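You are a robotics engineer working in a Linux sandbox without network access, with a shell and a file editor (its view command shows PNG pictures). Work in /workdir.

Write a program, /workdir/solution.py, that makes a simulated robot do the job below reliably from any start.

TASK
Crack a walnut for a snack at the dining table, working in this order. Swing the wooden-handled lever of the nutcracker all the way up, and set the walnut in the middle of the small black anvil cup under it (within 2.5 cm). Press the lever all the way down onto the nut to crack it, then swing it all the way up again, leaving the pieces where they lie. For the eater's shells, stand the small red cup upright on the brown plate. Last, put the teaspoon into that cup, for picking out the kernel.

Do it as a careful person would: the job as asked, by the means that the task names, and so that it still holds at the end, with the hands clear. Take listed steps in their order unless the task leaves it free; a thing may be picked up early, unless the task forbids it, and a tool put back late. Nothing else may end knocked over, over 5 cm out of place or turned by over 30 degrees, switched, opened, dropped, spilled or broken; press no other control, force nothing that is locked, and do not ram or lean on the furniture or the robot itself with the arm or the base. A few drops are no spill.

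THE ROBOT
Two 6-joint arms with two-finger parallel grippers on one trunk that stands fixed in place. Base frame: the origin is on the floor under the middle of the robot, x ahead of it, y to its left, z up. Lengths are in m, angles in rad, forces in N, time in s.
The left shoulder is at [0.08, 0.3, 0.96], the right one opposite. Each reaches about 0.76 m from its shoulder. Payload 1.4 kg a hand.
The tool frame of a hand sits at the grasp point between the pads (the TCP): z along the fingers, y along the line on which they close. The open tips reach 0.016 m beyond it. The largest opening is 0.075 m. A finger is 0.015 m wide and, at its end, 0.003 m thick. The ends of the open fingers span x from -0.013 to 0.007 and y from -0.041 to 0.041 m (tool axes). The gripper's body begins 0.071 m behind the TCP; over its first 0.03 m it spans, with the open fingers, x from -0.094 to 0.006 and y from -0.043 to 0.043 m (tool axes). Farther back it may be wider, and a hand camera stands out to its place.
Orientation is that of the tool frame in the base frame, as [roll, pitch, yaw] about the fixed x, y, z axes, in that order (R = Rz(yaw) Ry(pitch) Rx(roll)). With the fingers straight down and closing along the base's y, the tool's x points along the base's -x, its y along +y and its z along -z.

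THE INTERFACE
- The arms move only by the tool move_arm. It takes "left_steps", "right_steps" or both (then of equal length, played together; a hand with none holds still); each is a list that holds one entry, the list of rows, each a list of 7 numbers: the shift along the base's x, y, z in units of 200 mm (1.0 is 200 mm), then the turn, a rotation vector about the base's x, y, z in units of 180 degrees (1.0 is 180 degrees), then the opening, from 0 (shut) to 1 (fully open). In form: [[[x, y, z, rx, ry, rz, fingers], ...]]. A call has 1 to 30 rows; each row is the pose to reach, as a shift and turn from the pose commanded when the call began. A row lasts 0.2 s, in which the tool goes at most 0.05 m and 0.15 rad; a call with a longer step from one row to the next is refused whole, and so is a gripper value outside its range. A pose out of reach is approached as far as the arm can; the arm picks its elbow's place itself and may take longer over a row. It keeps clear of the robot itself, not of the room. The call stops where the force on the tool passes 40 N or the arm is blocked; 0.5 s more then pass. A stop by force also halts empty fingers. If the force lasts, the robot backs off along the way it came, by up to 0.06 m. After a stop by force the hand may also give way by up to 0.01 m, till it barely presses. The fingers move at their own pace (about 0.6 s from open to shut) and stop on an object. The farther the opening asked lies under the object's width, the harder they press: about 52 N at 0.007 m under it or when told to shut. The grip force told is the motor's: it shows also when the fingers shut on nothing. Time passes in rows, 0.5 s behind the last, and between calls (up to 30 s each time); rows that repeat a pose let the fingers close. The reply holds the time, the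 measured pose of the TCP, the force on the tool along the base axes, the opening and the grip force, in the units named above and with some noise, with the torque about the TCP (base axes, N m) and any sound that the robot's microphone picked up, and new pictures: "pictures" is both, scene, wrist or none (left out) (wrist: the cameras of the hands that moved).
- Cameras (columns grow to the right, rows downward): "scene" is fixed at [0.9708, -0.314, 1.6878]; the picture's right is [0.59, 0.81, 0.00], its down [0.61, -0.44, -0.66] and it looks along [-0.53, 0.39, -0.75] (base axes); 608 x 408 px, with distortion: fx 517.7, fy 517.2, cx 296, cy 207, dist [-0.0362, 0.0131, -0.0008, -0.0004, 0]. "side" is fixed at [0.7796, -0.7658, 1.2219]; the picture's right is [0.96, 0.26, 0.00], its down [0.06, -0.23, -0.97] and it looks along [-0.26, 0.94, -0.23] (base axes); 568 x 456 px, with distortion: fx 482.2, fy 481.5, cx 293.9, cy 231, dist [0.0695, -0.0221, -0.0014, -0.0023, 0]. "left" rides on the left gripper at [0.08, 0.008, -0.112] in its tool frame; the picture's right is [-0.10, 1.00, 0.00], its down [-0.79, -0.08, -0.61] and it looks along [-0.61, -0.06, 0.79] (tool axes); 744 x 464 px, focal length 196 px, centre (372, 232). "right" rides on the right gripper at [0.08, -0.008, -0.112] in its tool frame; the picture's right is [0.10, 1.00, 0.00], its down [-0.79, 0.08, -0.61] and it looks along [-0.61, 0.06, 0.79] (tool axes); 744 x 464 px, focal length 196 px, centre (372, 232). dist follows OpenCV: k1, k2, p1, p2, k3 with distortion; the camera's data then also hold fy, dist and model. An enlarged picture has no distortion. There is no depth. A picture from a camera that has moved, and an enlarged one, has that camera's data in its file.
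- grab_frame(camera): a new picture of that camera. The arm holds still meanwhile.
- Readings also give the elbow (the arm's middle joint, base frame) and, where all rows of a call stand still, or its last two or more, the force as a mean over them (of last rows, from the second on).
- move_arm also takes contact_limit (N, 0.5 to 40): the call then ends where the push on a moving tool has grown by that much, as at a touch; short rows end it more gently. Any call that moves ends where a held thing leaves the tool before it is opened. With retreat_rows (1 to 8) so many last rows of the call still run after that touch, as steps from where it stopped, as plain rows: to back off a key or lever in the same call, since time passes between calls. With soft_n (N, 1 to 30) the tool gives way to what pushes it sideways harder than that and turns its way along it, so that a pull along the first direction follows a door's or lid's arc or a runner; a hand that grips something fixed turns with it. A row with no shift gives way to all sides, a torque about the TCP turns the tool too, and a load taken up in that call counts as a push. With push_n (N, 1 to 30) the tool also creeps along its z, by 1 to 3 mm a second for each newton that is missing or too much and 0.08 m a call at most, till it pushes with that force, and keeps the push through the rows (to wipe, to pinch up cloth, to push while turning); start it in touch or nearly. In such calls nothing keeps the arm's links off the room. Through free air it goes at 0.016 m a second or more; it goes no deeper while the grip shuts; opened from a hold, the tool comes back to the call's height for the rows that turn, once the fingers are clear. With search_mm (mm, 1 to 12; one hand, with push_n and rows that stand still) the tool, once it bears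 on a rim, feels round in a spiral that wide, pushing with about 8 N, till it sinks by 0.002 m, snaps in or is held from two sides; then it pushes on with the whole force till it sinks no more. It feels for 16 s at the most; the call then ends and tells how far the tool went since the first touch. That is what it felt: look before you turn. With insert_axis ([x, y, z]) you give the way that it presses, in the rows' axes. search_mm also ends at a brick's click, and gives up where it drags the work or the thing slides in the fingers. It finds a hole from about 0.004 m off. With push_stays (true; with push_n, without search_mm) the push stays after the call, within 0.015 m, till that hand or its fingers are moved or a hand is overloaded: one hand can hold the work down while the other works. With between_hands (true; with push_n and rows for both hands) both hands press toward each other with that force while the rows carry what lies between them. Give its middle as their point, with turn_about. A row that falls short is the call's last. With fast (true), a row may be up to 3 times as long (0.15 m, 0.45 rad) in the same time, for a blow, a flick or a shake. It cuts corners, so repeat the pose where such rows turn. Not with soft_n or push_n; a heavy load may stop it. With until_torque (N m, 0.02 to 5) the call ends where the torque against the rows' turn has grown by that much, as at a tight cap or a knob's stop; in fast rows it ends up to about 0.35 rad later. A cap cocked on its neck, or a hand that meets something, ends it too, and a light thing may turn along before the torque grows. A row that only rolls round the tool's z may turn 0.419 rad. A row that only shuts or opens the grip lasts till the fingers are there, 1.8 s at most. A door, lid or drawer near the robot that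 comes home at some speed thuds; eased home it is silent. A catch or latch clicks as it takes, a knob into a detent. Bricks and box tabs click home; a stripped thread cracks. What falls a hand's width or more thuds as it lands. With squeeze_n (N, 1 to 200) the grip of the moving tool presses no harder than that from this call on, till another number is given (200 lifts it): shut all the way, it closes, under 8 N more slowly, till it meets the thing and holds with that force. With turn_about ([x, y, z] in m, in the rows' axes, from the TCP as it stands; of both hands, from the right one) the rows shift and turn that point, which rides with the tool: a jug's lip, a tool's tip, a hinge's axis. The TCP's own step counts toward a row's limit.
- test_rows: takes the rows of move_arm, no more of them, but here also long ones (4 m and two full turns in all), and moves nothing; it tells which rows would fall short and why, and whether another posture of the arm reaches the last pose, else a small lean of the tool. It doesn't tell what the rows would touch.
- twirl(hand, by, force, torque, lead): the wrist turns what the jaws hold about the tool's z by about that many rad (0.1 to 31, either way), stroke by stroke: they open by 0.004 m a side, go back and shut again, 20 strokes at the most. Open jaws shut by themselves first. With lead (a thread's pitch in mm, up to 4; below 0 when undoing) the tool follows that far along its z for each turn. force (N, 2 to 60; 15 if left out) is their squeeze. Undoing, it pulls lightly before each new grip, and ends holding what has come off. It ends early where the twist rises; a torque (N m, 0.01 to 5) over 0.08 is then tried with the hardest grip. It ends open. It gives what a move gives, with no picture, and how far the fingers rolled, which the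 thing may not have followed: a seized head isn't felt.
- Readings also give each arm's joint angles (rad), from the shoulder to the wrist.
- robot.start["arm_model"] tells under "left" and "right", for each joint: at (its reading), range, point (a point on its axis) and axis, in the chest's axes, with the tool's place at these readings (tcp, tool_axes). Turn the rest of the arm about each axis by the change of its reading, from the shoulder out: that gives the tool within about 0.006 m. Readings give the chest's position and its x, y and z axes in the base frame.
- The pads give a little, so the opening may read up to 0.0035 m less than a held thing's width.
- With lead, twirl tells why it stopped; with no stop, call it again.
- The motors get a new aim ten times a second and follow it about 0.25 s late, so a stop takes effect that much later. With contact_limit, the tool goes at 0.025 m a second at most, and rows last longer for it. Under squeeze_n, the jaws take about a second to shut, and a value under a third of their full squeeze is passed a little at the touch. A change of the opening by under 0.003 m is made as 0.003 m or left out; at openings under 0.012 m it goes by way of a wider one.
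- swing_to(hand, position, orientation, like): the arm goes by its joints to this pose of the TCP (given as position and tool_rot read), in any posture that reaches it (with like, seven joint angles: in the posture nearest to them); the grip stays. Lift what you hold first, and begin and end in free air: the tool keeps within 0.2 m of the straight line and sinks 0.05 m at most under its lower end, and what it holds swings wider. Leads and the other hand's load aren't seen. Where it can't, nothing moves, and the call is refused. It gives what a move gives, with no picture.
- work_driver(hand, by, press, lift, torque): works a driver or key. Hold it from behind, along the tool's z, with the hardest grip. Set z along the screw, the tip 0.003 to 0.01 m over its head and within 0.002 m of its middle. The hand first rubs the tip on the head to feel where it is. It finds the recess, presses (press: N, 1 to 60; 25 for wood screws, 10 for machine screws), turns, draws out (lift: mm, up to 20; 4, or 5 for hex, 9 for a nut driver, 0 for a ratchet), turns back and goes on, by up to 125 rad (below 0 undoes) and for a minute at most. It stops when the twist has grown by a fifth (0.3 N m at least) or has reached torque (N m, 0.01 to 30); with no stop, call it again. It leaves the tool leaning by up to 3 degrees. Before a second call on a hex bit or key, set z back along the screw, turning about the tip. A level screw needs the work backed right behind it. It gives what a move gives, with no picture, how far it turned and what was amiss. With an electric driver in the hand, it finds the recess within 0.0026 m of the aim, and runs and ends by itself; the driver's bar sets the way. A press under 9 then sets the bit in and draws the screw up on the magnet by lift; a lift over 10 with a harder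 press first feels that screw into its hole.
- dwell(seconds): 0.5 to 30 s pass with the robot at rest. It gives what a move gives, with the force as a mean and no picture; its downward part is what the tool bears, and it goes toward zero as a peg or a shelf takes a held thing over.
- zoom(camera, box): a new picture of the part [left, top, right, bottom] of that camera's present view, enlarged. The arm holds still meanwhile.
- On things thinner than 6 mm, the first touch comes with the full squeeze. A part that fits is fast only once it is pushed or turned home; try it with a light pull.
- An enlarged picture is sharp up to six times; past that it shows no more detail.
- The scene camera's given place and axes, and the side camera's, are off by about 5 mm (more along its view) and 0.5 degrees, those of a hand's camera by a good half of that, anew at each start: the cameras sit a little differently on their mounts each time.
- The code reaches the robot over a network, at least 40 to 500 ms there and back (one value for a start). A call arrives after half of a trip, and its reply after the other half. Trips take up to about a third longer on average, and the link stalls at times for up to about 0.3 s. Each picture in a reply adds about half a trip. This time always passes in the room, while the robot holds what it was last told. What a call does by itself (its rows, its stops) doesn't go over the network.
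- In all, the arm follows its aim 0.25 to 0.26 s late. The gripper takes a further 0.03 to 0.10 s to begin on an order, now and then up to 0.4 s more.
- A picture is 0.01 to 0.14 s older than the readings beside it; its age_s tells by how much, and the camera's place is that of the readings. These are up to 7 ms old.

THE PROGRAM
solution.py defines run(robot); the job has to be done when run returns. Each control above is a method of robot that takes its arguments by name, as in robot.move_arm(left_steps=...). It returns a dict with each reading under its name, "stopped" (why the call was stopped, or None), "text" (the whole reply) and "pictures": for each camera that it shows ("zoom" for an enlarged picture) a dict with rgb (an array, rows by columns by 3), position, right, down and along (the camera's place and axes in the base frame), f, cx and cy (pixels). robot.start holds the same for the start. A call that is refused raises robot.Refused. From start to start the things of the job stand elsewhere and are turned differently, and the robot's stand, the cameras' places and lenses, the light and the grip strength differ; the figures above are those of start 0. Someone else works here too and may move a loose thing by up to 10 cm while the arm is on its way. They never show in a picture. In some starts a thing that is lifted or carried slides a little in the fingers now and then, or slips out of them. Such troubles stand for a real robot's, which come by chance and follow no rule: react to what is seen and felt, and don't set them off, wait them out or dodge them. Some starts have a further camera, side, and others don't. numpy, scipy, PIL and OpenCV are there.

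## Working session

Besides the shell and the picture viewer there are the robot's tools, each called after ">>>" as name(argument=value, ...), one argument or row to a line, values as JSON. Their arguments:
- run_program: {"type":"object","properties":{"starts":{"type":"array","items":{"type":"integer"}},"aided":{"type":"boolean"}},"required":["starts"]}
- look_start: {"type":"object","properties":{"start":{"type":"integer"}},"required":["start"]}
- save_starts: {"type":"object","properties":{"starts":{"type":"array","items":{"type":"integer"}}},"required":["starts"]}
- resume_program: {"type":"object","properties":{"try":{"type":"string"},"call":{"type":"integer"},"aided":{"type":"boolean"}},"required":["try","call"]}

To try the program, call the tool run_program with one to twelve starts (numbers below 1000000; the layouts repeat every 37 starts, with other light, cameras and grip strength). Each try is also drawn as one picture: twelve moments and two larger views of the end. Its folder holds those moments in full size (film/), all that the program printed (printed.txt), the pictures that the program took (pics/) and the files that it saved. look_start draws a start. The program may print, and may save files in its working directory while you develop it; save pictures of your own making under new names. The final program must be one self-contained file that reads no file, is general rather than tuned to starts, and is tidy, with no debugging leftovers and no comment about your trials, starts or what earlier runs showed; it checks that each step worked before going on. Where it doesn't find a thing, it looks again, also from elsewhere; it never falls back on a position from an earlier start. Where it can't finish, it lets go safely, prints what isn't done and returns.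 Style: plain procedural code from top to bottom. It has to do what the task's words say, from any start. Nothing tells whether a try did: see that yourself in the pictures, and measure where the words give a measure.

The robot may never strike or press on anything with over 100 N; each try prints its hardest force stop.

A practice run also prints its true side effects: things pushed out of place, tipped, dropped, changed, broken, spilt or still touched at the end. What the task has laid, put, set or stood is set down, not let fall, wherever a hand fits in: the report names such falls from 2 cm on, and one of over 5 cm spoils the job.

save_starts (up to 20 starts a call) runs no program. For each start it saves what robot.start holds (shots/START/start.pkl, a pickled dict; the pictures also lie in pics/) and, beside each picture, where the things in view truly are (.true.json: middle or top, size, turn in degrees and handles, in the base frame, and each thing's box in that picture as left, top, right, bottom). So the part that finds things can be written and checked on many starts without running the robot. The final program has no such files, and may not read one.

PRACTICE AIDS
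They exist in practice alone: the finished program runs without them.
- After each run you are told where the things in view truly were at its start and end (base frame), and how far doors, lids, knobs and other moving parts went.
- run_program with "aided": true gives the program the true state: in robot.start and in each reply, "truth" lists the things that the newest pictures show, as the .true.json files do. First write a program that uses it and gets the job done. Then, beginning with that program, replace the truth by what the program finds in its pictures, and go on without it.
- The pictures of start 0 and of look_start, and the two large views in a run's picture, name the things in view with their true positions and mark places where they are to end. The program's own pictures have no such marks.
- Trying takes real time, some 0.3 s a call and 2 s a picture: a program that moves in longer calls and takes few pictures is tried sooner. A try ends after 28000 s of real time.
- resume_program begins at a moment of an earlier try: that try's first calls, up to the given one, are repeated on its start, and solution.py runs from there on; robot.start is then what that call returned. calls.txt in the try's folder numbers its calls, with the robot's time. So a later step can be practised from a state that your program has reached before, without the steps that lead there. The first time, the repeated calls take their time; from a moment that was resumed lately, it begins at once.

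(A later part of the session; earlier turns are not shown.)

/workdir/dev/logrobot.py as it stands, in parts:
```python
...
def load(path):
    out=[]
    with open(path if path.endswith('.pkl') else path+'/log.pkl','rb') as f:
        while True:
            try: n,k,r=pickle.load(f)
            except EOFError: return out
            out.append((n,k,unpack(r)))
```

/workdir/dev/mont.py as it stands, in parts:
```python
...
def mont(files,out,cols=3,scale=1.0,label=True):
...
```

```bash
cd /workdir/dev && cat p4.py p2t.py p5.py dbg.py
```

```text
# ------------------------------------------------- choosing grips and places

YAWS = np.arange(0, 360, 15) * DEG

# opening, approach: how wide and how high the fingers stand before they go down;
# bear_down: how far under its goal the hand aims; play: as SPREADS, in the fingers, along the
# camera's axes; base: what the thing goes on; hover, stand_off: how high over its place and
# how far back the hand looks from; release: how far the fingers open to let go.
HANDLING = {
    "walnut": SimpleNamespace(
        opening=0.056, approach=0.042, bear_down=0, squeeze=18, thinnest=0.022, thickest=0.042,
        play=(0, 2, 0, 0, 0, 0), base="nutcracker", hover=0.02, stand_off=0.03, release=0.014),
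    "cup": SimpleNamespace(
        opening=0.034, approach=0.045, bear_down=0, squeeze=30, thinnest=0.0015, thickest=0.016,
        play=(2, 4, 2, 6, 3, 3), base="plate", hover=0.028, stand_off=0.008, release=0.02),
    "spoon": SimpleNamespace(
        opening=0.028, approach=0.025, bear_down=0.003, squeeze=30, thinnest=0.001, thickest=0.012,
        play=(1, 4, 0, 6, 3, 3), base="cup", hover=0.05, stand_off=0.012, release=0.016),
}


def grips_on(name):
    """(cost, tool pose in the thing's frame) for the ways to take a thing."""
    if name == "walnut":
        return [(0.4 * np.sin(yaw) ** 2 + abs(tilt - 25) / 300,
                 tool_turn(yaw, tilt * DEG) @ shift(0.003, 0, -0.006))
                for yaw in YAWS for tilt in (-5, 10, 25, 40)]
    if name == "cup":
        return [(abs(tilt - 25) / 150,
                 turn(z=yaw) @ shift(0, side * CUP_WALL_RADIUS, CUP_HEIGHT - 0.013)
                 @ tool_turn(0, tilt * DEG) @ shift(0.005, 0, -0.002))
                for yaw in YAWS for side in (-1, 1) for tilt in range(20, 60, 6)]
    return [(abs(tilt - 10) / 150,
             shift(0.004, 0, 0.007 * abs(np.sin(tilt * DEG)))
             @ tool_turn(yaw, tilt * DEG) @ shift(0.002, 0, -0.016))
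            for yaw in (0, np.pi) for tilt in range(-20, 40, 10)]


def places_for(name, grip):
    """(cost, the thing's pose in the frame of what it goes on) for the ways to leave it."""
    if name == "walnut":
        places = [shift(*ANVIL) @ shift(z=WALNUT_HEIGHT + 0.001) @ tool_turn(yaw, tilt * DEG)
                  @ shift(*-grip[:3, 3]) @ grip for yaw in YAWS for tilt in (44, 50, 56)]
        return [(abs(place[2, 0]) / 3, place) for place in places]
    if name == "cup":
        return [(10 * back, shift(-back, 0, PLATE_FLOOR) @ turn(z=yaw))
                for yaw in YAWS for back in (0, 0.008)]
    return [((slope - 30) / 50 + abs(roll) / 150,
             turn(z=yaw) @ shift(0.028, 0, CUP_FLOOR + 0.002)
             @ turn(y=slope * DEG) @ turn(x=roll * DEG) @ inv(shift(*SPOON_TIP)))
            for yaw in YAWS for slope in (33, 39, 45) for roll in range(-45, 60, 15)]


def risk(job, hand, name, pose, opening, rise, base=None):
    """The cost of a tool pose, and of the way up from it, for being near a limit or a thing."""
    poses = [pose, raised(pose, rise / 2), raised(pose, rise)]
    (_, _, swivel, roll), spare = posture(hand, nudged(pose, -hand.error))
    if spare < 0 or joints_spare(hand, poses[2:]) < 0:
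        return np.inf
    balls = hand_balls(opening)
    tips, wrist = balls[:, 2] > -0.025, balls[:, 2] < -0.09
    gaps = np.array([clearance(job.things, poses, balls[tips], [name, "table", base]) + 0.008,
                     clearance(job.things, poses, balls[~tips & ~wrist], [name, "lever"]) + 0.004,
                     clearance(job.things, poses, balls[wrist], [name]) * 0.7,
                     clearance({"lever": job.things["lever"]}, poses, balls, ["table"])])
    if gaps.min() < 0.004:
        return np.inf
    return 1.5 * max(0, 0.25 - spare) + 0.05 * (swivel ** 2 + roll ** 2) + 50 * np.sum((0.018 - gaps).clip(0))


def place_risk(job, hand, name, grip, place):
    handling = HANDLING[name]
    pose = job.things[handling.base] @ place @ inv(grip)
    return risk(job, hand, name, pose, handling.thickest + 0.006, handling.hover, handling.base)


def choose_place(job, hand, name, grip, bound=np.inf):
    """The least cost under a bound, and that place, for a thing that sits in the tool at grip."""
    chosen = None
    for cost, place in sorted(places_for(name, grip), key=first):
        if cost < bound:
            cost += place_risk(job, hand, name, grip, place)
        if cost < bound:
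            bound, chosen = cost, place
    return bound, chosen


def choose_grip(job, name, hands):
    """The hand and tool pose on a thing that serve best both to take it and to leave it."""
    options = [(cost + risk(job, hand, name, job.things[name] @ tool, HANDLING[name].opening, 0.07), hand, tool)
               for hand in hands for cost, tool in grips_on(name)]
    least, chosen = np.inf, None
    for cost, hand, tool in sorted(options, key=first):
        if cost < least:
            more, place = choose_place(job, hand, name, inv(tool), least - cost)
            if place is not None:
                least, chosen = cost + more, (hand, tool)
                info = (cost, more, posture(hand, job.things[name] @ tool)[0] / DEG, posture(hand, job.things[HANDLING[name].base] @ place @ tool)[0] / DEG, Rotation.from_matrix(place[:3, :3]).as_euler('xyz') / DEG)  #D
    if chosen is None:
        raise Setback("no hand can take the %s to its place" % name)
    dbg('grip', name, chosen[0].name, info)  #D
    return chosen


def on_handle(job, hold, angle):
    """The hand's pose round the handle; it rolls about the handle as the lever rises."""
    share = np.clip((angle - LEVER_LEVEL) / (LEVER_UP - LEVER_LEVEL), 0, 1)
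    tilt, lean = hold[0] + (hold[1] - hold[0]) * share * (2 - share)
    return (lever_pose(job.things["nutcracker"], angle) @ shift(*HANDLE)
            @ tool_turn(-90 * DEG, tilt, lean) @ shift(z=0.006))


def choose_lever_hold(job, best_lean, highest):
    """The hand, with its tilt and lean at either stop, that best leads the lever up to an angle."""
    balls = hand_balls(LEVER_OPENING)
    options = []
    for hand, *changes in itertools.product(
            job.hands, (-15, 0, 15), (-7, 0, 7, 14, 21), (-15, 0, 15, 30), (0, 15, 30)):
        hold = np.add(changes, (0, best_lean, 0, 90)).reshape(2, 2) * DEG
        poses = [on_handle(job, hold, angle) for angle in np.linspace(LEVER_DOWN, highest - 6 * DEG, 7)]
        poses += [backed_off(poses[0], 0.07), backed_off(poses[-1], 0.07)]
        spare = joints_spare(hand, poses)
        if spare > 0:
            gap = clearance(job.things, poses, balls, skip=["lever", "table"])
            options.append((2 * min(spare, 0.2) + 40 * min(gap, 0.01) - np.abs(changes).sum() / 150, hand, hold))
            options[-1] += ((changes, spare, gap),)  #D
    if not options:
        raise Setback("the lever is out of reach")
    dbg('lever hold', max(options, key=first)[1].name, max(options, key=first)[3])  #D
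    return max(options, key=first)[1:3]

def survey(job):
    job.robot.grab_frame(camera='scene')
    job.things=truth_things(job.robot.truth)


# ------------------------------------------------------------------ the steps

def call_up(job, hand):
    """Leaves the table to one hand."""
    for other in job.hands:
        if other is not hand:
            park(job, other)


def take(job, name):
    """Picks a thing up and gives the hand that holds it."""
    handling = HANDLING[name]
    hand, tool = choose_grip(job, name, job.hands)
    call_up(job, hand)
    hand.opening = FULL_OPEN
    travel(job, hand, raised(job.things[name] @ tool, 0.075))
    look(job, hand, name)
    hand, tool = choose_grip(job, name, [hand])
    hand.opening = handling.opening
    travel(job, hand, raised(job.things[name] @ tool, handling.approach))
    look(job, hand, name)
    goal = job.things[name] @ tool
    settle(job, hand, raised(goal, handling.approach - 0.008), 0.003)
    dbg_truth(name); dbg('   EST', name, job.things[name][:3, 3] * 1e3, heading(job.things[name]) / DEG)  #D
    try:
        settle(job, hand, raised(goal, -handling.bear_down))
        dbg_pic(job, hand)  #D
        set_fingers(job, hand, 0, handling.squeeze)
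        if not handling.thinnest < width(job, hand) < handling.thickest:
            set_fingers(job, hand, handling.opening)
            raise Setback("the fingers missed the %s" % name)
        hand.held, hand.taken_from = name, job.things[name]
        hand.grip = inv(true_pose(job, hand)) @ job.things[name]
        dbg_pic(job, hand); dbg_truth(name)  #D
    finally:
        move(job, hand, [raised(goal, 0.028 if hand.held else 0.06)])
    return hand


def put(job, hand):
    """Sets the thing that a hand holds down in its place."""
    name, place = hand.held, None
    handling = HANDLING[name]
    for stand_off in (handling.stand_off, 0, None):
        if place is None or place_risk(job, hand, name, hand.grip, place) > 1.2:
            _, place = choose_place(job, hand, name, hand.grip)
            dbg('  place', _)  #D
        if place is None:
            raise Setback("the %s cannot be brought to its place in this grip" % name)
        goal = job.things[handling.base] @ place @ inv(hand.grip)
        dbg('  risk', place_risk(job, hand, name, hand.grip, place), Rotation.from_matrix(place[:3, :3]).as_euler('xyz') / DEG, posture(hand, goal)[0] / DEG)  #D
        if stand_off is not None:
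            travel(job, hand, backed_off(raised(goal, handling.hover), stand_off))
            look(job, hand, handling.base)
            dbg_rel(job, hand, name, handling.base)  #D
    set_down(job, hand, goal)


def set_down(job, hand, goal):
    """Lowers a hand to a pose, lets go of its load and draws back."""
    name = hand.held  #D
    handling = HANDLING[hand.held]
    settle(job, hand, raised(goal, 0.012), 0.003)
    settle(job, hand, goal)
    dbg_pic(job, hand); dbg_rel(job, hand, name, handling.base)  #D
    hand.held = None
    set_fingers(job, hand, width(job, hand) + handling.release)
    dbg_pic(job, hand); dbg_truth(name)  #D
    move(job, hand, [raised(goal, 0.01), raised(backed_off(goal, 0.04), 0.025)])


def grip_handle(job, hand, hold, squeeze):
    """Closes a hand on the lever's handle."""
    call_up(job, hand)
    for distance, opening in ((0.08, FULL_OPEN), (0.045, LEVER_OPENING)):
        hand.opening = opening
        travel(job, hand, backed_off(on_handle(job, hold, lever_angle(job.things)), distance))
        look(job, hand, "lever")
    goal = on_handle(job, hold, lever_angle(job.things))
    dbg('   EST lever', lever_angle(job.things) / DEG); dbg_truth('lever')  #D
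    settle(job, hand, backed_off(goal, 0.038), 0.003)
    settle(job, hand, goal, 0.003)
    set_fingers(job, hand, 0, squeeze)
    check_handle(job, hand)


def check_handle(job, hand):
    if not 0.018 < width(job, hand) < 0.028:
        raise Setback("the lever's handle is not in the fingers")


def leave_handle(job, hand):
    set_fingers(job, hand, LEVER_OPENING)
    move(job, hand, [backed_off(true_pose(job, hand), 0.07)])


def swing_lever(job, end, beyond):
    """Leads the lever, in a light grip, a little beyond an angle and lets it go there."""
    hand, hold = choose_lever_hold(job, 38, LEVER_UP)
    try:
        grip_handle(job, hand, hold, 7)
        angles = [*np.linspace(lever_angle(job.things), end + beyond, 27), end + beyond, end]
        move(job, hand, [on_handle(job, hold, angle) for angle in angles], 0.02)
        dbg('swung', job.reading[hand.name + '_wrist_force'], width(job, hand) * 1e3); dbg_truth('lever', 'nutcracker')  #D
        job.things["lever"] = lever_pose(job.things["nutcracker"], end)
        check_handle(job, hand)
    finally:
        leave_handle(job, hand)


def press_lever(job):
    """Bears down on the lever, which lies on the nut, as hard as the arm can."""
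    hand, hold = choose_lever_hold(job, 12, LEVER_LEVEL)
    try:
        grip_handle(job, hand, hold, 200)
        start, hardest = true_pose(job, hand), 0
        for force in (6, 12, 20, 27, 32, 20, 10):
            press_down(job, hand, force)
            hardest = max(hardest, job.reading[hand.name + "_wrist_force"][2])
            dbg('press', force, difference(start, true_pose(job, hand))[:3] * 1e3, job.reading[hand.name + '_wrist_force'], _J[0].truth.get('nutcracker lever', {}).get('now'))  #D
            check_handle(job, hand)
        move(job, hand, [start])
        dbg_truth('lever', 'nutcracker', 'walnut')  #D
    finally:
        leave_handle(job, hand)


def run(robot):
    robot = Logged(robot); _J[0] = robot  #D
    job = new_job(robot)
    for hand in job.hands:
        park(job, hand)
    survey(job)
    swing_lever(job, LEVER_UP, -3 * DEG)
    survey(job)
    put(job, take(job, "walnut"))
    swing_lever(job, 3 * DEG, 2 * DEG)
    press_lever(job)
    swing_lever(job, LEVER_UP, -3 * DEG)
    survey(job)
    dbg_zoom(job, carry(job.things["nutcracker"], ANVIL))  #D
    put(job, take(job, "cup"))
    put(job, take(job, "spoon"))
    for hand in job.hands:
        park(job, hand)
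    dbg_zoom(job, job.things["plate"][:3, 3])  #D
import os as _os, sys as _sys, time as _time
_sys.path.insert(0,'/workdir/dev')
from logrobot import Logged
_J=[None]; _F=[None]; _T0=_time.time()
NAMES={'nutcracker':'lever nutcracker','plate':'nut dish','cup':'custard cup','walnut':'walnut','spoon':'teaspoon'}
def _fmt(a):
    if isinstance(a,np.ndarray): return '['+' '.join('%.1f'%x for x in a.ravel())+']'
    if isinstance(a,dict): return ' '.join('%s:%s'%(k[:3],_fmt(v)) for k,v in a.items() if not(isinstance(v,tuple) and v[1]==0))
    if isinstance(a,(tuple,list)): return '('+','.join(_fmt(x) for x in a)+')'
    if isinstance(a,(float,np.floating)): return '%.3g'%a
    return str(a)
def dbg(*a,level=1):
    s=' '.join(_fmt(x) for x in a)
    if _J[0] is None:
        if level<2: print(s)
        return
    if _F[0] is None: _F[0]=open('dbg.txt','w')
    _F[0].write('%s%d %s\n'%('~' if level>1 else '',_J[0].n,s)); _F[0].flush()
def draw(view,poses,shapes=None):
    im=(cv2.cvtColor(view.lab,cv2.COLOR_Lab2BGR)*255).clip(0,255).astype(np.uint8)
    for n in poses:
        for u in project(view,outline(view,n,poses,shapes or SHAPES)[0]): cv2.circle(im,tuple(np.round(u*8).astype(int).tolist()),6,(0,255,0),-1,shift=3)
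    return im
def dbg_view(job,view,poses,shapes=None):
    if _J[0] is None: return
    _os.makedirs('fit',exist_ok=True); cv2.imwrite('fit/%03d.jpg'%_J[0].n,draw(view,poses,shapes))
def truth_things(T):
    out={}
    for n,k in NAMES.items():
        if k in T: out[n]=shift(*T[k]['centre'][:2],T[k]['centre'][2] if n=='walnut' else TABLE_Z)@turn(z=T[k]['yaw']*DEG)
    out['lever']=lever_pose(out['nutcracker'],T['nutcracker lever']['now']*DEG)
    return out
def dbg_truth(*names):
    if _J[0] is None: return
    T=_J[0].truth
    for n in names:
        if n=='lever' and T: dbg('   TRUE lever',T['nutcracker lever']['now'])
        elif NAMES.get(n) in T: t=T[NAMES[n]]; dbg('   TRUE',n,np.array(t['centre'])*1e3,t['yaw'],t['tilt'])
import pickle as _pk, re as _re
def dbg_reply(job,hand):
    r=job.reading
    if r['stopped']: dbg('STOP',r['stopped'])
    extra=[l for l in r['text'].split('\n') if _re.search('sound|heard|thud|crack|click|short|reach',l)]
    if extra: dbg('TEXT',extra)
def dbg_state(job,hand,view,poses,target):
    if _J[0] is None: return
    with open('looks.pkl','ab') as f: _pk.dump(dict(n=_J[0].n,hand=dict(vars(hand)),things=dict(job.things),target=target,reading={k:v for k,v in job.reading.items() if k!='pictures'},truth=dict(_J[0].truth)),f)
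PICS=True
def dbg_pic(job,hand): dbg_zoom(job,true_pose(job,hand)[:3,3])
def dbg_zoom(job,p):
    if _J[0] is None or not PICS: return
    c='side' if 'side' in job.robot.start['pictures'] else 'scene'
    v=make_view(job.robot.start['pictures'][c]); u=project(v,p); r=0.11*pixels_per_metre(v,p)
    lo,hi=np.clip(u-r,0,v.size),np.clip(u+r,0,v.size)
    if min(hi-lo)>20:
        im=job.robot.zoom(camera=c,box=[int(a) for a in (*lo,*hi)])['pictures']['zoom']['rgb']
        _os.makedirs('near',exist_ok=True); cv2.imwrite('near/%03d.jpg'%_J[0].n,im[...,::-1])
def dbg_rel(job,hand,name,base):
    if _J[0] is None or not _J[0].truth: return
    T=_J[0].truth; mid={'cup':(0,0,.0225),'spoon':(0,0,.003),'walnut':(0,0,0)}[name]
    P=true_pose(job,hand)@hand.grip; e=carry(P,mid); t=np.array(T[NAMES[name]]['centre'])
    B=job.things[base]; TB=truth_things(T)[base]
    if base=='nutcracker': e,t=carry(inv(B),e)-ANVIL,carry(inv(TB),t)-ANVIL
    else: e,t=e-(*B[:2,3],TABLE_Z),t-TB[:3,3]
    dbg('   REL',name,'est',e*1e3,np.arccos(P[2,2])/DEG,heading(P)/DEG,'true',t*1e3,T[NAMES[name]]['tilt'],T[NAMES[name]]['yaw'])
```

```bash
cd /workdir/dev && cat logrobot.py lib.py x3.py det.py tr.py mont.py; ls ../runs | tail -30; ls ../shots/0 ../shots/0/pics
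```

```text
import pickle, cv2, numpy as np, copy
def pack(r):
    r=dict(r)
    if r.get('pictures'):
        r['pictures']={k:{**v,'rgb':cv2.imencode('.png',v['rgb'])[1]} for k,v in r['pictures'].items()}
    return r
def unpack(r):
    if isinstance(r,dict) and r.get('pictures'):
        r['pictures']={k:{**v,'rgb':cv2.imdecode(v['rgb'],1)} for k,v in r['pictures'].items()}
    return r
class Logged:
    def __init__(s,robot):
        s.r=robot; s.Refused=robot.Refused; s.start=robot.start; s.f=open('log.pkl','wb'); s.n=0
        s.truth={}; s.note(s.start)
        pickle.dump(('start',{},pack(s.start)),s.f)
    def note(s,r):
        for t in r.get('truth',[]) or []: s.truth[t['name']]=t
    def __getattr__(s,name):
        fn=getattr(s.r,name)
        def call(**kw):
            s.n+=1
            try: r=fn(**kw)
            except s.Refused as e:
                pickle.dump((name,kw,str(e)),s.f); raise
            s.note(r)
            pickle.dump((name,kw,pack(r)),s.f); s.f.flush()
            return r
        return call
def load(path):
    out=[]
    with open(path if path.endswith('.pkl') else path+'/log.pkl','rb') as f:
        while True:
            try: n,k,r=pickle.load(f)
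            except EOFError: return out
            out.append((n,k,unpack(r)))
import sys,pickle,time,glob; sys.path.insert(0,'/workdir/dev')
exec(''.join(open(f'/workdir/dev/{f}.py').read() for f in['p1','p3','p4','p2' if glob.glob('/workdir/dev/p2.py') else 'p2t','p5','dbg']))
from logrobot import load
np.set_printoptions(suppress=True,linewidth=200,precision=3)
def looks(d):
    out=[]
    with open(d+'/looks.pkl','rb') as f:
        while True:
            try: out.append(pickle.load(f))
            except EOFError: return out

def run(robot):
    robot=Logged(robot); _J[0]=robot
    job=new_job(robot)
    for h in job.hands: park(job,h)
    for c in ('scene','side'):
        if c not in robot.start['pictures']: continue
        H,W=robot.start['pictures'][c]['rgb'].shape[:2]; v=make_view(robot.start['pictures'][c])
        g=np.mgrid[.25:.85:.02,-.5:.7:.02,.76:.77].reshape(3,-1).T; u=project(v,g)
        robot.zoom(camera=c,box=[0,0,W,H])
        for i in range(4):
            for j in range(4):
                b=[i*W//4,j*H//4,(i+1)*W//4,(j+1)*H//4]
                if np.all((u>b[:2])&(u<b[2:]),axis=1).sum()>6: robot.zoom(camera=c,box=b)
import sys,pickle,json,glob,time; sys.path.insert(0,'dev')
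from p1 import *
np.set_printoptions(suppress=True,linewidth=200)
N={'nutcracker':'lever nutcracker','plate':'nut dish','cup':'custard cup','walnut':'walnut','spoon':'teaspoon'}
def truth(s):
    T={}
    for f in glob.glob(f'shots/{s}/pics/*.true.json'):
        for t in json.load(open(f))['things']: T.setdefault(t['name'],t)
    return T
def und(p):
    K=np.array([[p['f'],0,p['cx']-.5],[0,p['fy'],p['cy']-.5],[0,0,1]]);K2=K.copy();K2[1,1]=p['f']
    return {**p,'rgb':cv2.undistort(p['rgb'],K,p['dist'],None,K2)}
if __name__=='__main__':
  out=[]
  for s in range(int(sys.argv[2]),int(sys.argv[3])):
    d=pickle.load(open(f'shots/{s}/start.pkl','rb')); T=truth(s); v=make_view(und(d['pictures'][sys.argv[1]])); known={}; line=f'{s}'
    for n in ['nutcracker','plate','cup','spoon','walnut']:
        t0=time.time()
        c=likely_poses(v,n,known,WORK_AREA,TABLE_Z+(WALNUT_HEIGHT if n=='walnut' else 0),6); R=[]
        for p in c:
            P={**known,n:p}; sup=fit(v,P,{n:[.01,.01,0,0,0,.2]},(3,2,2))[n]
            e=norm(P[n][:2,3]-T[N[n]]['centre'][:2]); ye=(heading(P[n])/DEG-T[N[n]]['yaw']+180)%360-180
            ok=e<.035 and (n not in('spoon','nutcracker') or abs(ye)<10)
            i,o=colours(v,n,P[n]); R.append((ok,sup,P[n],e,np.median(i,0),np.median(o,0))); out.append((s,n)+R[-1])
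        g=[i for i,r in enumerate(R) if r[0]]; b=[r[1][0] for r in R if not r[0]]
        line+=f' | {n[:3]} '+(f'#{g[0]} {R[g[0]][1][0]:.2f} e{R[g[0]][3]*1e3:.0f}' if g else 'MISS')+f' ({max(b+[0]):.2f})'
        if g:
            known[n]=R[g[0]][2]
            if n=='nutcracker': known['lever']=lever_pose(known[n],LEVER_DOWN)
    print(line,flush=True)
  pickle.dump(out,open(f'dev/det_{sys.argv[1]}{sys.argv[2]}.pkl','wb'))
import sys; sys.path.insert(0,'/workdir/dev')
from logrobot import load
last={}
for i,(n,k,r) in enumerate(load(sys.argv[1])):
    if isinstance(r,dict):
        for t in r.get('truth') or []:
            if any(a in t['name'] for a in sys.argv[2:]):
                v=(t.get('centre'),t.get('yaw'),t.get('tilt'),t.get('now'))
                if last.get(t['name'])!=v: print(i,n,t['name'],v)
                last[t['name']]=v
import sys,cv2,numpy as np
def mont(files,out,cols=3,scale=1.0,label=True):
    ims=[]
    for f in files:
        im=cv2.imread(f) if isinstance(f,str) else f.copy()
        if im is None: continue
        if scale!=1: im=cv2.resize(im,None,fx=scale,fy=scale,interpolation=cv2.INTER_AREA if scale<1 else cv2.INTER_CUBIC)
        if label and isinstance(f,str): cv2.putText(im,f[-40:],(3,14),0,0.45,(0,255,255),1)
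        ims.append(im)
    h=max(i.shape[0] for i in ims);w=max(i.shape[1] for i in ims)
    rows=(len(ims)+cols-1)//cols
    M=np.zeros((rows*h,cols*w,3),np.uint8)
    for k,i in enumerate(ims):
        M[k//cols*h:k//cols*h+i.shape[0],k%cols*w:k%cols*w+i.shape[1]]=i
    cv2.imwrite(out,M)
if __name__=='__main__':
    mont(sys.argv[4:],sys.argv[1],int(sys.argv[2]),float(sys.argv[3]))
004_start12
004_start2
004_start8
005_start1
006_start1
007_start0
007_start1
008_start0
008_start1
009_start0
009_start1
009_start6
010_start0
011_start0
012_start0
013_start1
013_start20
013_start6
014_start111
014_start113
014_start115
014_start117
014_start118
014_start120
014_start122
014_start124
014_start126
014_start128
014_start129
014_start131
../shots/0:
pics
start.pkl

../shots/0/pics:
000_left.json
000_left.png
000_left.true.json
000_right.json
000_right.png
000_right.true.json
000_scene.json
000_scene.png
000_scene.true.json
000_side.json
000_side.png
000_side.true.json
```

View /workdir/start0/pics/000_scene.png

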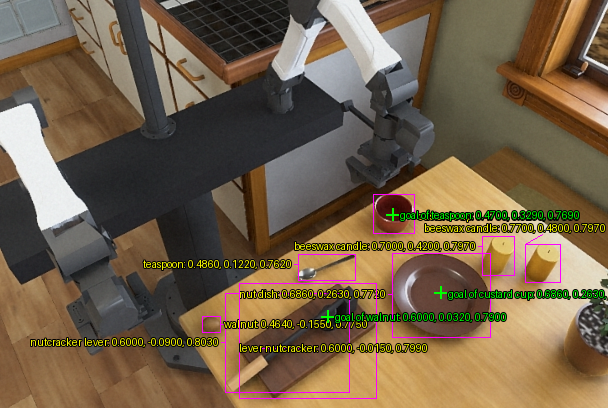

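```bash
cd /workdir && export OMP_NUM_THREADS=1 OPENBLAS_NUM_THREADS=1 && cat > dev/t.py <<'E'
from lib import *
from mont import mont
ims=[];ims2=[]
for d in sorted(glob.glob('/workdir/runs/014_*')):
    L=load(d)
    z=[(k,r) for n,k,r in L if n=='zoom']
    full=[(k,r) for k,r in z if k['box'][:2]==[0,0] and k['box'][2]>400]
    print(d[-3:],len(z),[(k['camera'],k['box'][2:],r['pictures']['zoom']['rgb'].shape[:2], np.round(r['pictures']['zoom']['position'],2)) for k,r in full], z[1][1]['pictures']['zoom']['rgb'].shape)
    ims.append(cv2.resize(full[0][1]['pictures']['zoom']['rgb'][...,::-1],(480,340),interpolation=cv2.INTER_AREA))
    if len(full)>1: ims2.append(cv2.resize(full[1][1]['pictures']['zoom']['rgb'][...,::-1],(480,340),interpolation=cv2.INTER_AREA))
mont(ims,'/tmp/a.jpg',4); mont(ims2,'/tmp/b.jpg',4)
E
cd dev && python t.py
```

```text
111 21 [('scene', [608, 408], (410, 608), array([ 1.15, -0.23,  1.57])), ('side', [568, 456], (453, 568), array([1.04, 0.67, 1.34]))] (410, 608, 3)
113 21 [('scene', [608, 408], (410, 608), array([ 0.98, -0.04,  1.74])), ('side', [568, 456], (453, 568), array([ 1.32, -0.03,  1.24]))] (410, 608, 3)
115 21 [('scene', [608, 408], (410, 608), array([ 0.76, -0.45,  1.68])), ('side', [568, 456], (453, 568), array([ 1.22, -0.3 ,  1.2 ]))] (410, 608, 3)
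117 18 [('scene', [608, 408], (410, 608), array([1.1 , 0.21, 1.63])), ('side', [568, 456], (453, 568), array([1.04, 0.7 , 1.26]))] (410, 608, 3)
118 18 [('scene', [608, 408], (410, 608), array([ 1.18, -0.1 ,  1.6 ])), ('side', [568, 456], (453, 568), array([1.31, 0.46, 1.34]))] (410, 608, 3)
120 20 [('scene', [608, 408], (410, 608), array([ 1.11, -0.04,  1.63])), ('side', [568, 456], (453, 568), array([1.17, 0.49, 1.3 ]))] (410, 608, 3)
122 20 [('scene', [608, 408], (410, 608), array([ 1.08, -0.17,  1.63])), ('side', [568, 456], (453, 568), array([1.18, 0.48, 1.27]))] (410, 608, 3)
124 18 [('scene', [608, 408], (410, 608), array([1.19, 0.14, 1.51])), ('side', [568, 456], (453, 568), array([ 1.66, -0.15,  1.21]))] (410, 608, 3)
126 20 [('scene', [608, 408], (410, 608), array([ 1.09, -0.07,  1.67])), ('side', [568, 456], (453, 568), array([0.85, 0.78, 1.18]))] (410, 608, 3)
128 21 [('scene', [608, 408], (410, 608), array([ 0.96, -0.44,  1.61])), ('side', [568, 456], (453, 568), array([1.36, 0.  , 1.21]))] (410, 608, 3)
129 18 [('scene', [608, 408], (410, 608), array([ 0.98, -0.56,  1.48])), ('side', [568, 456], (453, 568), array([1.38, 0.2 , 1.18]))] (410, 608, 3)
131 20 [('scene', [608, 408], (410, 608), array([ 1.09, -0.33,  1.58])), ('side', [568, 456], (453, 568), array([1.24, 0.42, 1.3 ]))] (410, 608, 3)
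```

View /tmp/a.jpg

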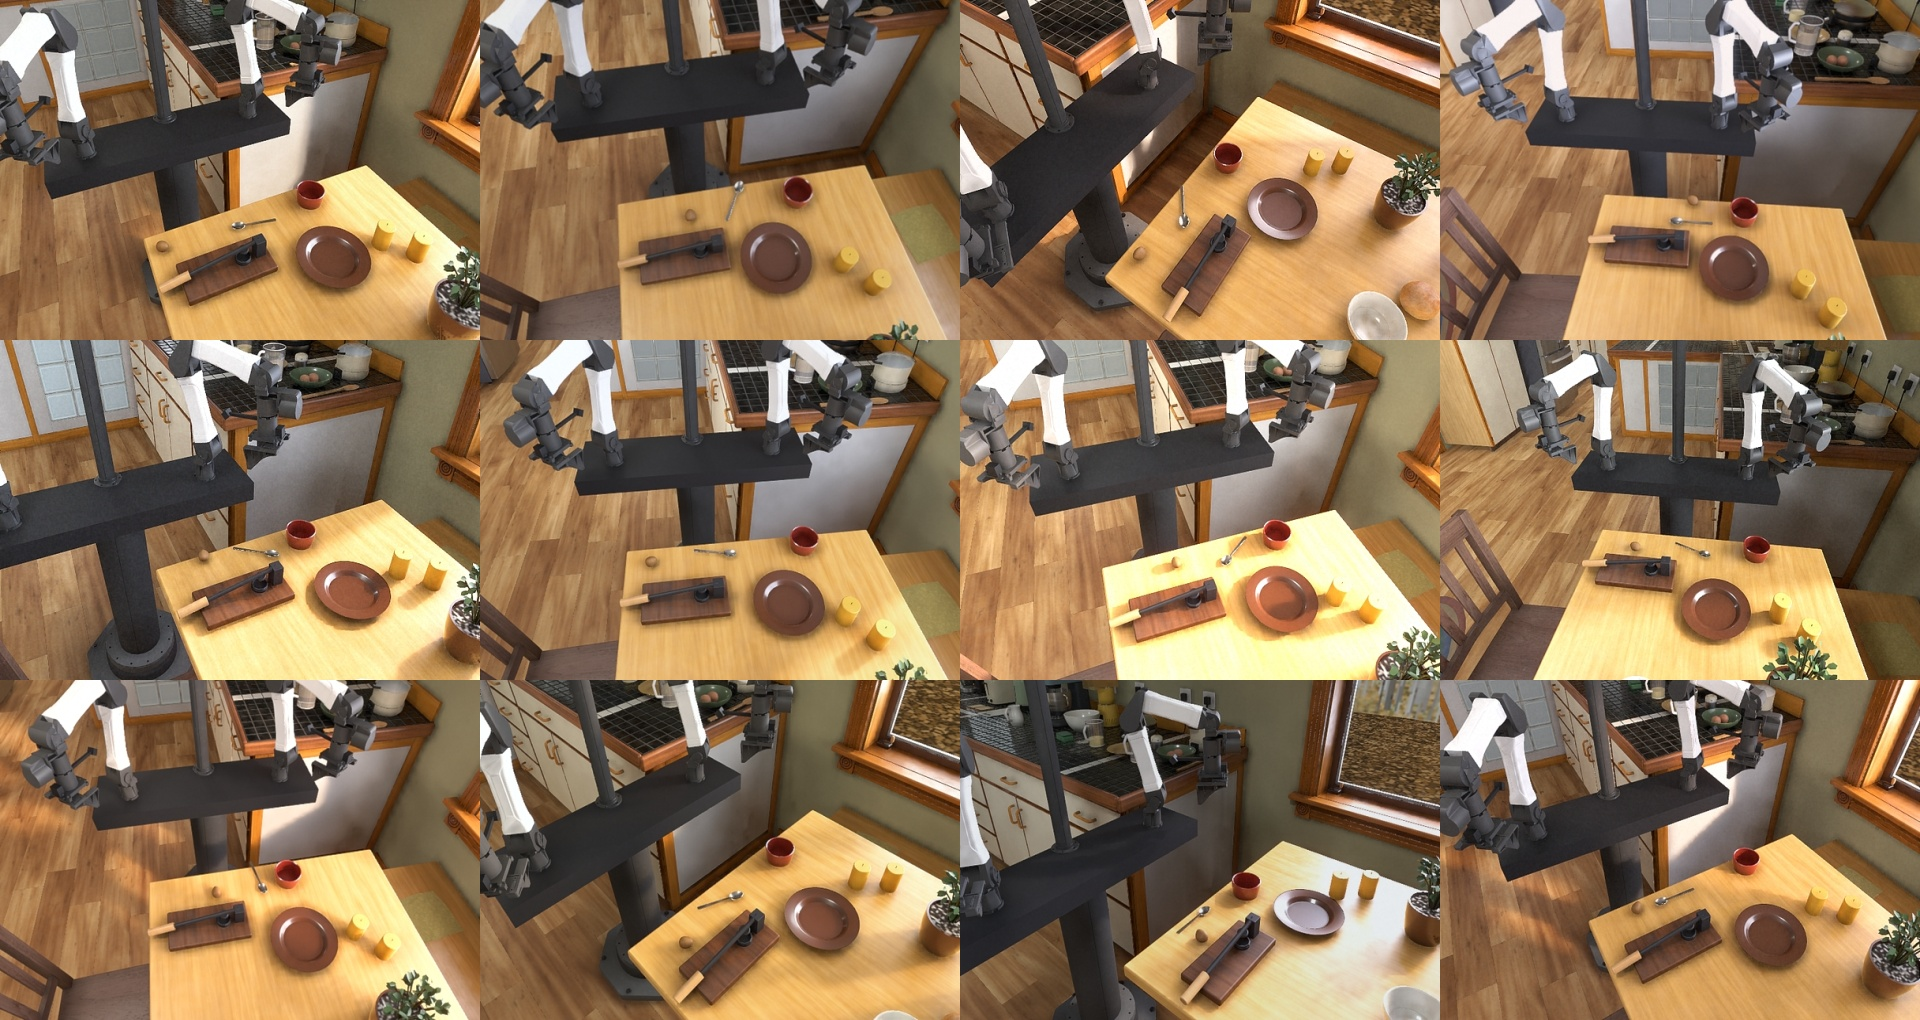

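View /tmp/b.jpg

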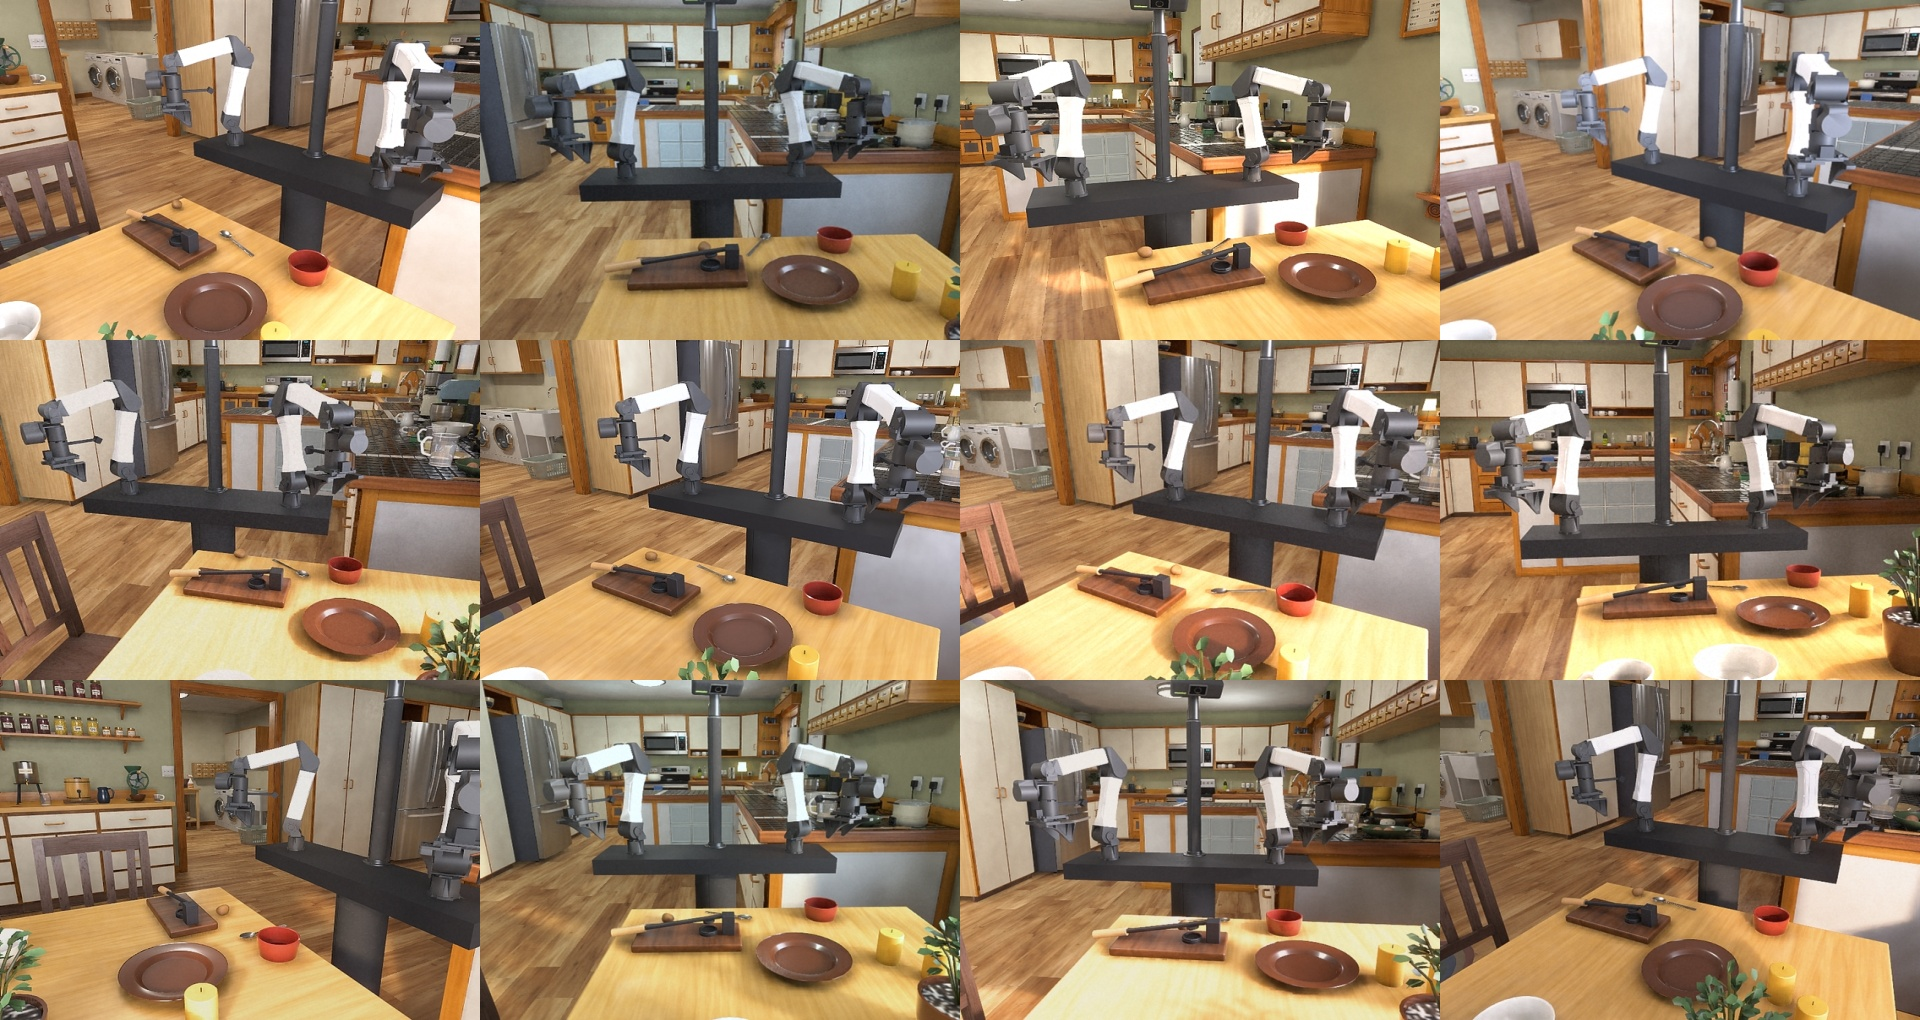

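```bash
cd /workdir/dev && export OMP_NUM_THREADS=1 OPENBLAS_NUM_THREADS=1 && cat > t.py <<'E'
from lib import *
L=load('/workdir/runs/013_start1')
for n,k,r in L:
    if n=='zoom':
        p=r['pictures']['zoom']; print(k,p['rgb'].shape,round(p['f'],1),round(p['cx'],1),round(p['cy'],1),np.round(p['along'],3))
        if k['camera']!='side': pass
L=load('/workdir/runs/014_start111')
print({k:v for k,v in L[0][2]['pictures']['scene'].items() if k!='rgb'})
for n,k,r in L[:9]:
    if n=='zoom':
        p=r['pictures']['zoom']; print(k,p['rgb'].shape,round(p['f'],1),round(p['cx'],1),round(p['cy'],1),np.round(p['along'],3), [t['name'] for t in r.get('truth',[])])
print([ (t['name'],t.get('centre'),t.get('size')) for t in L[0][2]['truth']])
E
python t.py | cut -c1-900 | tail -22
```

```text
{'camera': 'side', 'box': [193, 278, 296, 381]} (453, 568, 3) 1925.4 501.0 -207.6 [-0.959  0.188 -0.214]
{'camera': 'side', 'box': [220, 278, 335, 394]} (453, 568, 3) 1713.4 348.0 -185.0 [-0.959  0.188 -0.214]
{'camera': 'side', 'box': [220, 279, 335, 394]} (453, 568, 3) 1727.9 348.4 -190.4 [-0.959  0.188 -0.214]
{'camera': 'side', 'box': [223, 287, 338, 403]} (453, 568, 3) 1715.8 336.2 -220.6 [-0.959  0.188 -0.214]
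{'camera': 'left', 'box': [222, 170, 522, 357]} (464, 744, 3) 485.5 372.0 153.9 [ 0.935 -0.317 -0.156]
{'camera': 'side', 'box': [308, 263, 405, 360]} (453, 568, 3) 2039.5 -8.9 -149.9 [-0.959  0.188 -0.214]
{'camera': 'side', 'box': [308, 263, 405, 360]} (453, 568, 3) 2039.5 -8.9 -149.9 [-0.959  0.188 -0.214]
{'camera': 'side', 'box': [341, 292, 463, 414]} (453, 568, 3) 1632.1 -118.5 -227.7 [-0.959  0.188 -0.214]
{'camera': 'side', 'box': [341, 291, 463, 414]} (453, 568, 3) 1618.1 -115.1 -221.9 [-0.959  0.188 -0.214]
{'camera': 'side', 'box': [239, 269, 335, 365]} (453, 568, 3) 2063.6 316.4 -180.4 [-0.959  0.188 -0.214]
{'camera': 'side', 'box': [238, 270, 335, 366]} (453, 568, 3) 2063.6 318.8 -184.9 [-0.959  0.188 -0.214]
{'camera': 'side', 'box': [367, 290, 493, 417]} (453, 568, 3) 1567.3 -201.4 -210.8 [-0.959  0.188 -0.214]
{'camera': 'side', 'box': [367, 290, 494, 417]} (453, 568, 3) 1567.3 -203.0 -210.8 [-0.959  0.188 -0.214]
{'camera': 'side', 'box': [363, 313, 484, 434]} (453, 568, 3) 1649.8 -202.4 -308.5 [-0.959  0.188 -0.214]
{'position': array([ 1.15 , -0.23 ,  1.566]), 'right': array([0.399, 0.917, 0.   ]), 'down': array([ 0.579, -0.252, -0.776]), 'along': array([-0.711,  0.309, -0.631]), 'f': 457.3, 'cx': 296.0, 'cy': 207.0, 'fy': 456.8, 'dist': array([-0.036,  0.013, -0.001, -0.   ,  0.   ]), 'model': 'radial', 'age_s': 0.053}
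{'camera': 'scene', 'box': [0, 0, 608, 408]} (410, 608, 3) 448.6 295.4 207.3 [-0.711  0.31  -0.631] ['nutcracker lever', 'walnut', 'nutcracker anvil', 'custard cup', 'nut dish', 'teaspoon']
{'camera': 'scene', 'box': [0, 204, 152, 306]} (410, 608, 3) 1785.4 1171.8 13.8 [-0.711  0.31  -0.631] ['nutcracker lever', 'walnut', 'nutcracker anvil', 'custard cup', 'nut dish', 'teaspoon']
{'camera': 'scene', 'box': [0, 306, 152, 408]} (410, 608, 3) 1775.8 1169.8 -387.3 [-0.711  0.31  -0.631] ['nutcracker lever', 'walnut', 'nutcracker anvil', 'custard cup', 'nut dish', 'teaspoon']
{'camera': 'scene', 'box': [152, 204, 304, 306]} (410, 608, 3) 1820.9 576.1 12.2 [-0.711  0.31  -0.631] ['nutcracker lever', 'walnut', 'nutcracker anvil', 'custard cup', 'nut dish', 'teaspoon']
{'camera': 'scene', 'box': [152, 306, 304, 408]} (410, 608, 3) 1799.4 574.1 -390.8 [-0.711  0.31  -0.631] ['nutcracker lever', 'walnut', 'nutcracker anvil', 'custard cup', 'nut dish', 'teaspoon']
{'camera': 'scene', 'box': [304, 102, 456, 204]} (410, 608, 3) 1816.9 -31.9 420.5 [-0.711  0.31  -0.631] ['nutcracker lever', 'walnut', 'nutcracker anvil', 'custard cup', 'nut dish', 'teaspoon']
[('nutcracker lever', [0.6, -0.09, 0.803], None), ('walnut', [0.464, -0.155, 0.775], [0.038, 0.032, 0.031]), ('nutcracker anvil', None, [0.04, 0.04]), ('custard cup', [0.47, 0.329, 0.783], [0.09, 0.09, 0.045]), ('nut dish', [0.686, 0.263, 0.772], [0.2, 0.2, 0.024]), ('teaspoon', [0.486, 0.122, 0.762], [0.14, 0.028, 0.007]), ('beeswax candle', [0.7, 0.42, 0.797], [0.048, 0.048, 0.075]), ('lever nutcracker', [0.6, -0.015, 0.799], [0.12, 0.25, 0.078]), ('beeswax candle', [0.77, 0.48, 0.797], [0.048, 0.048, 0.075])]
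```

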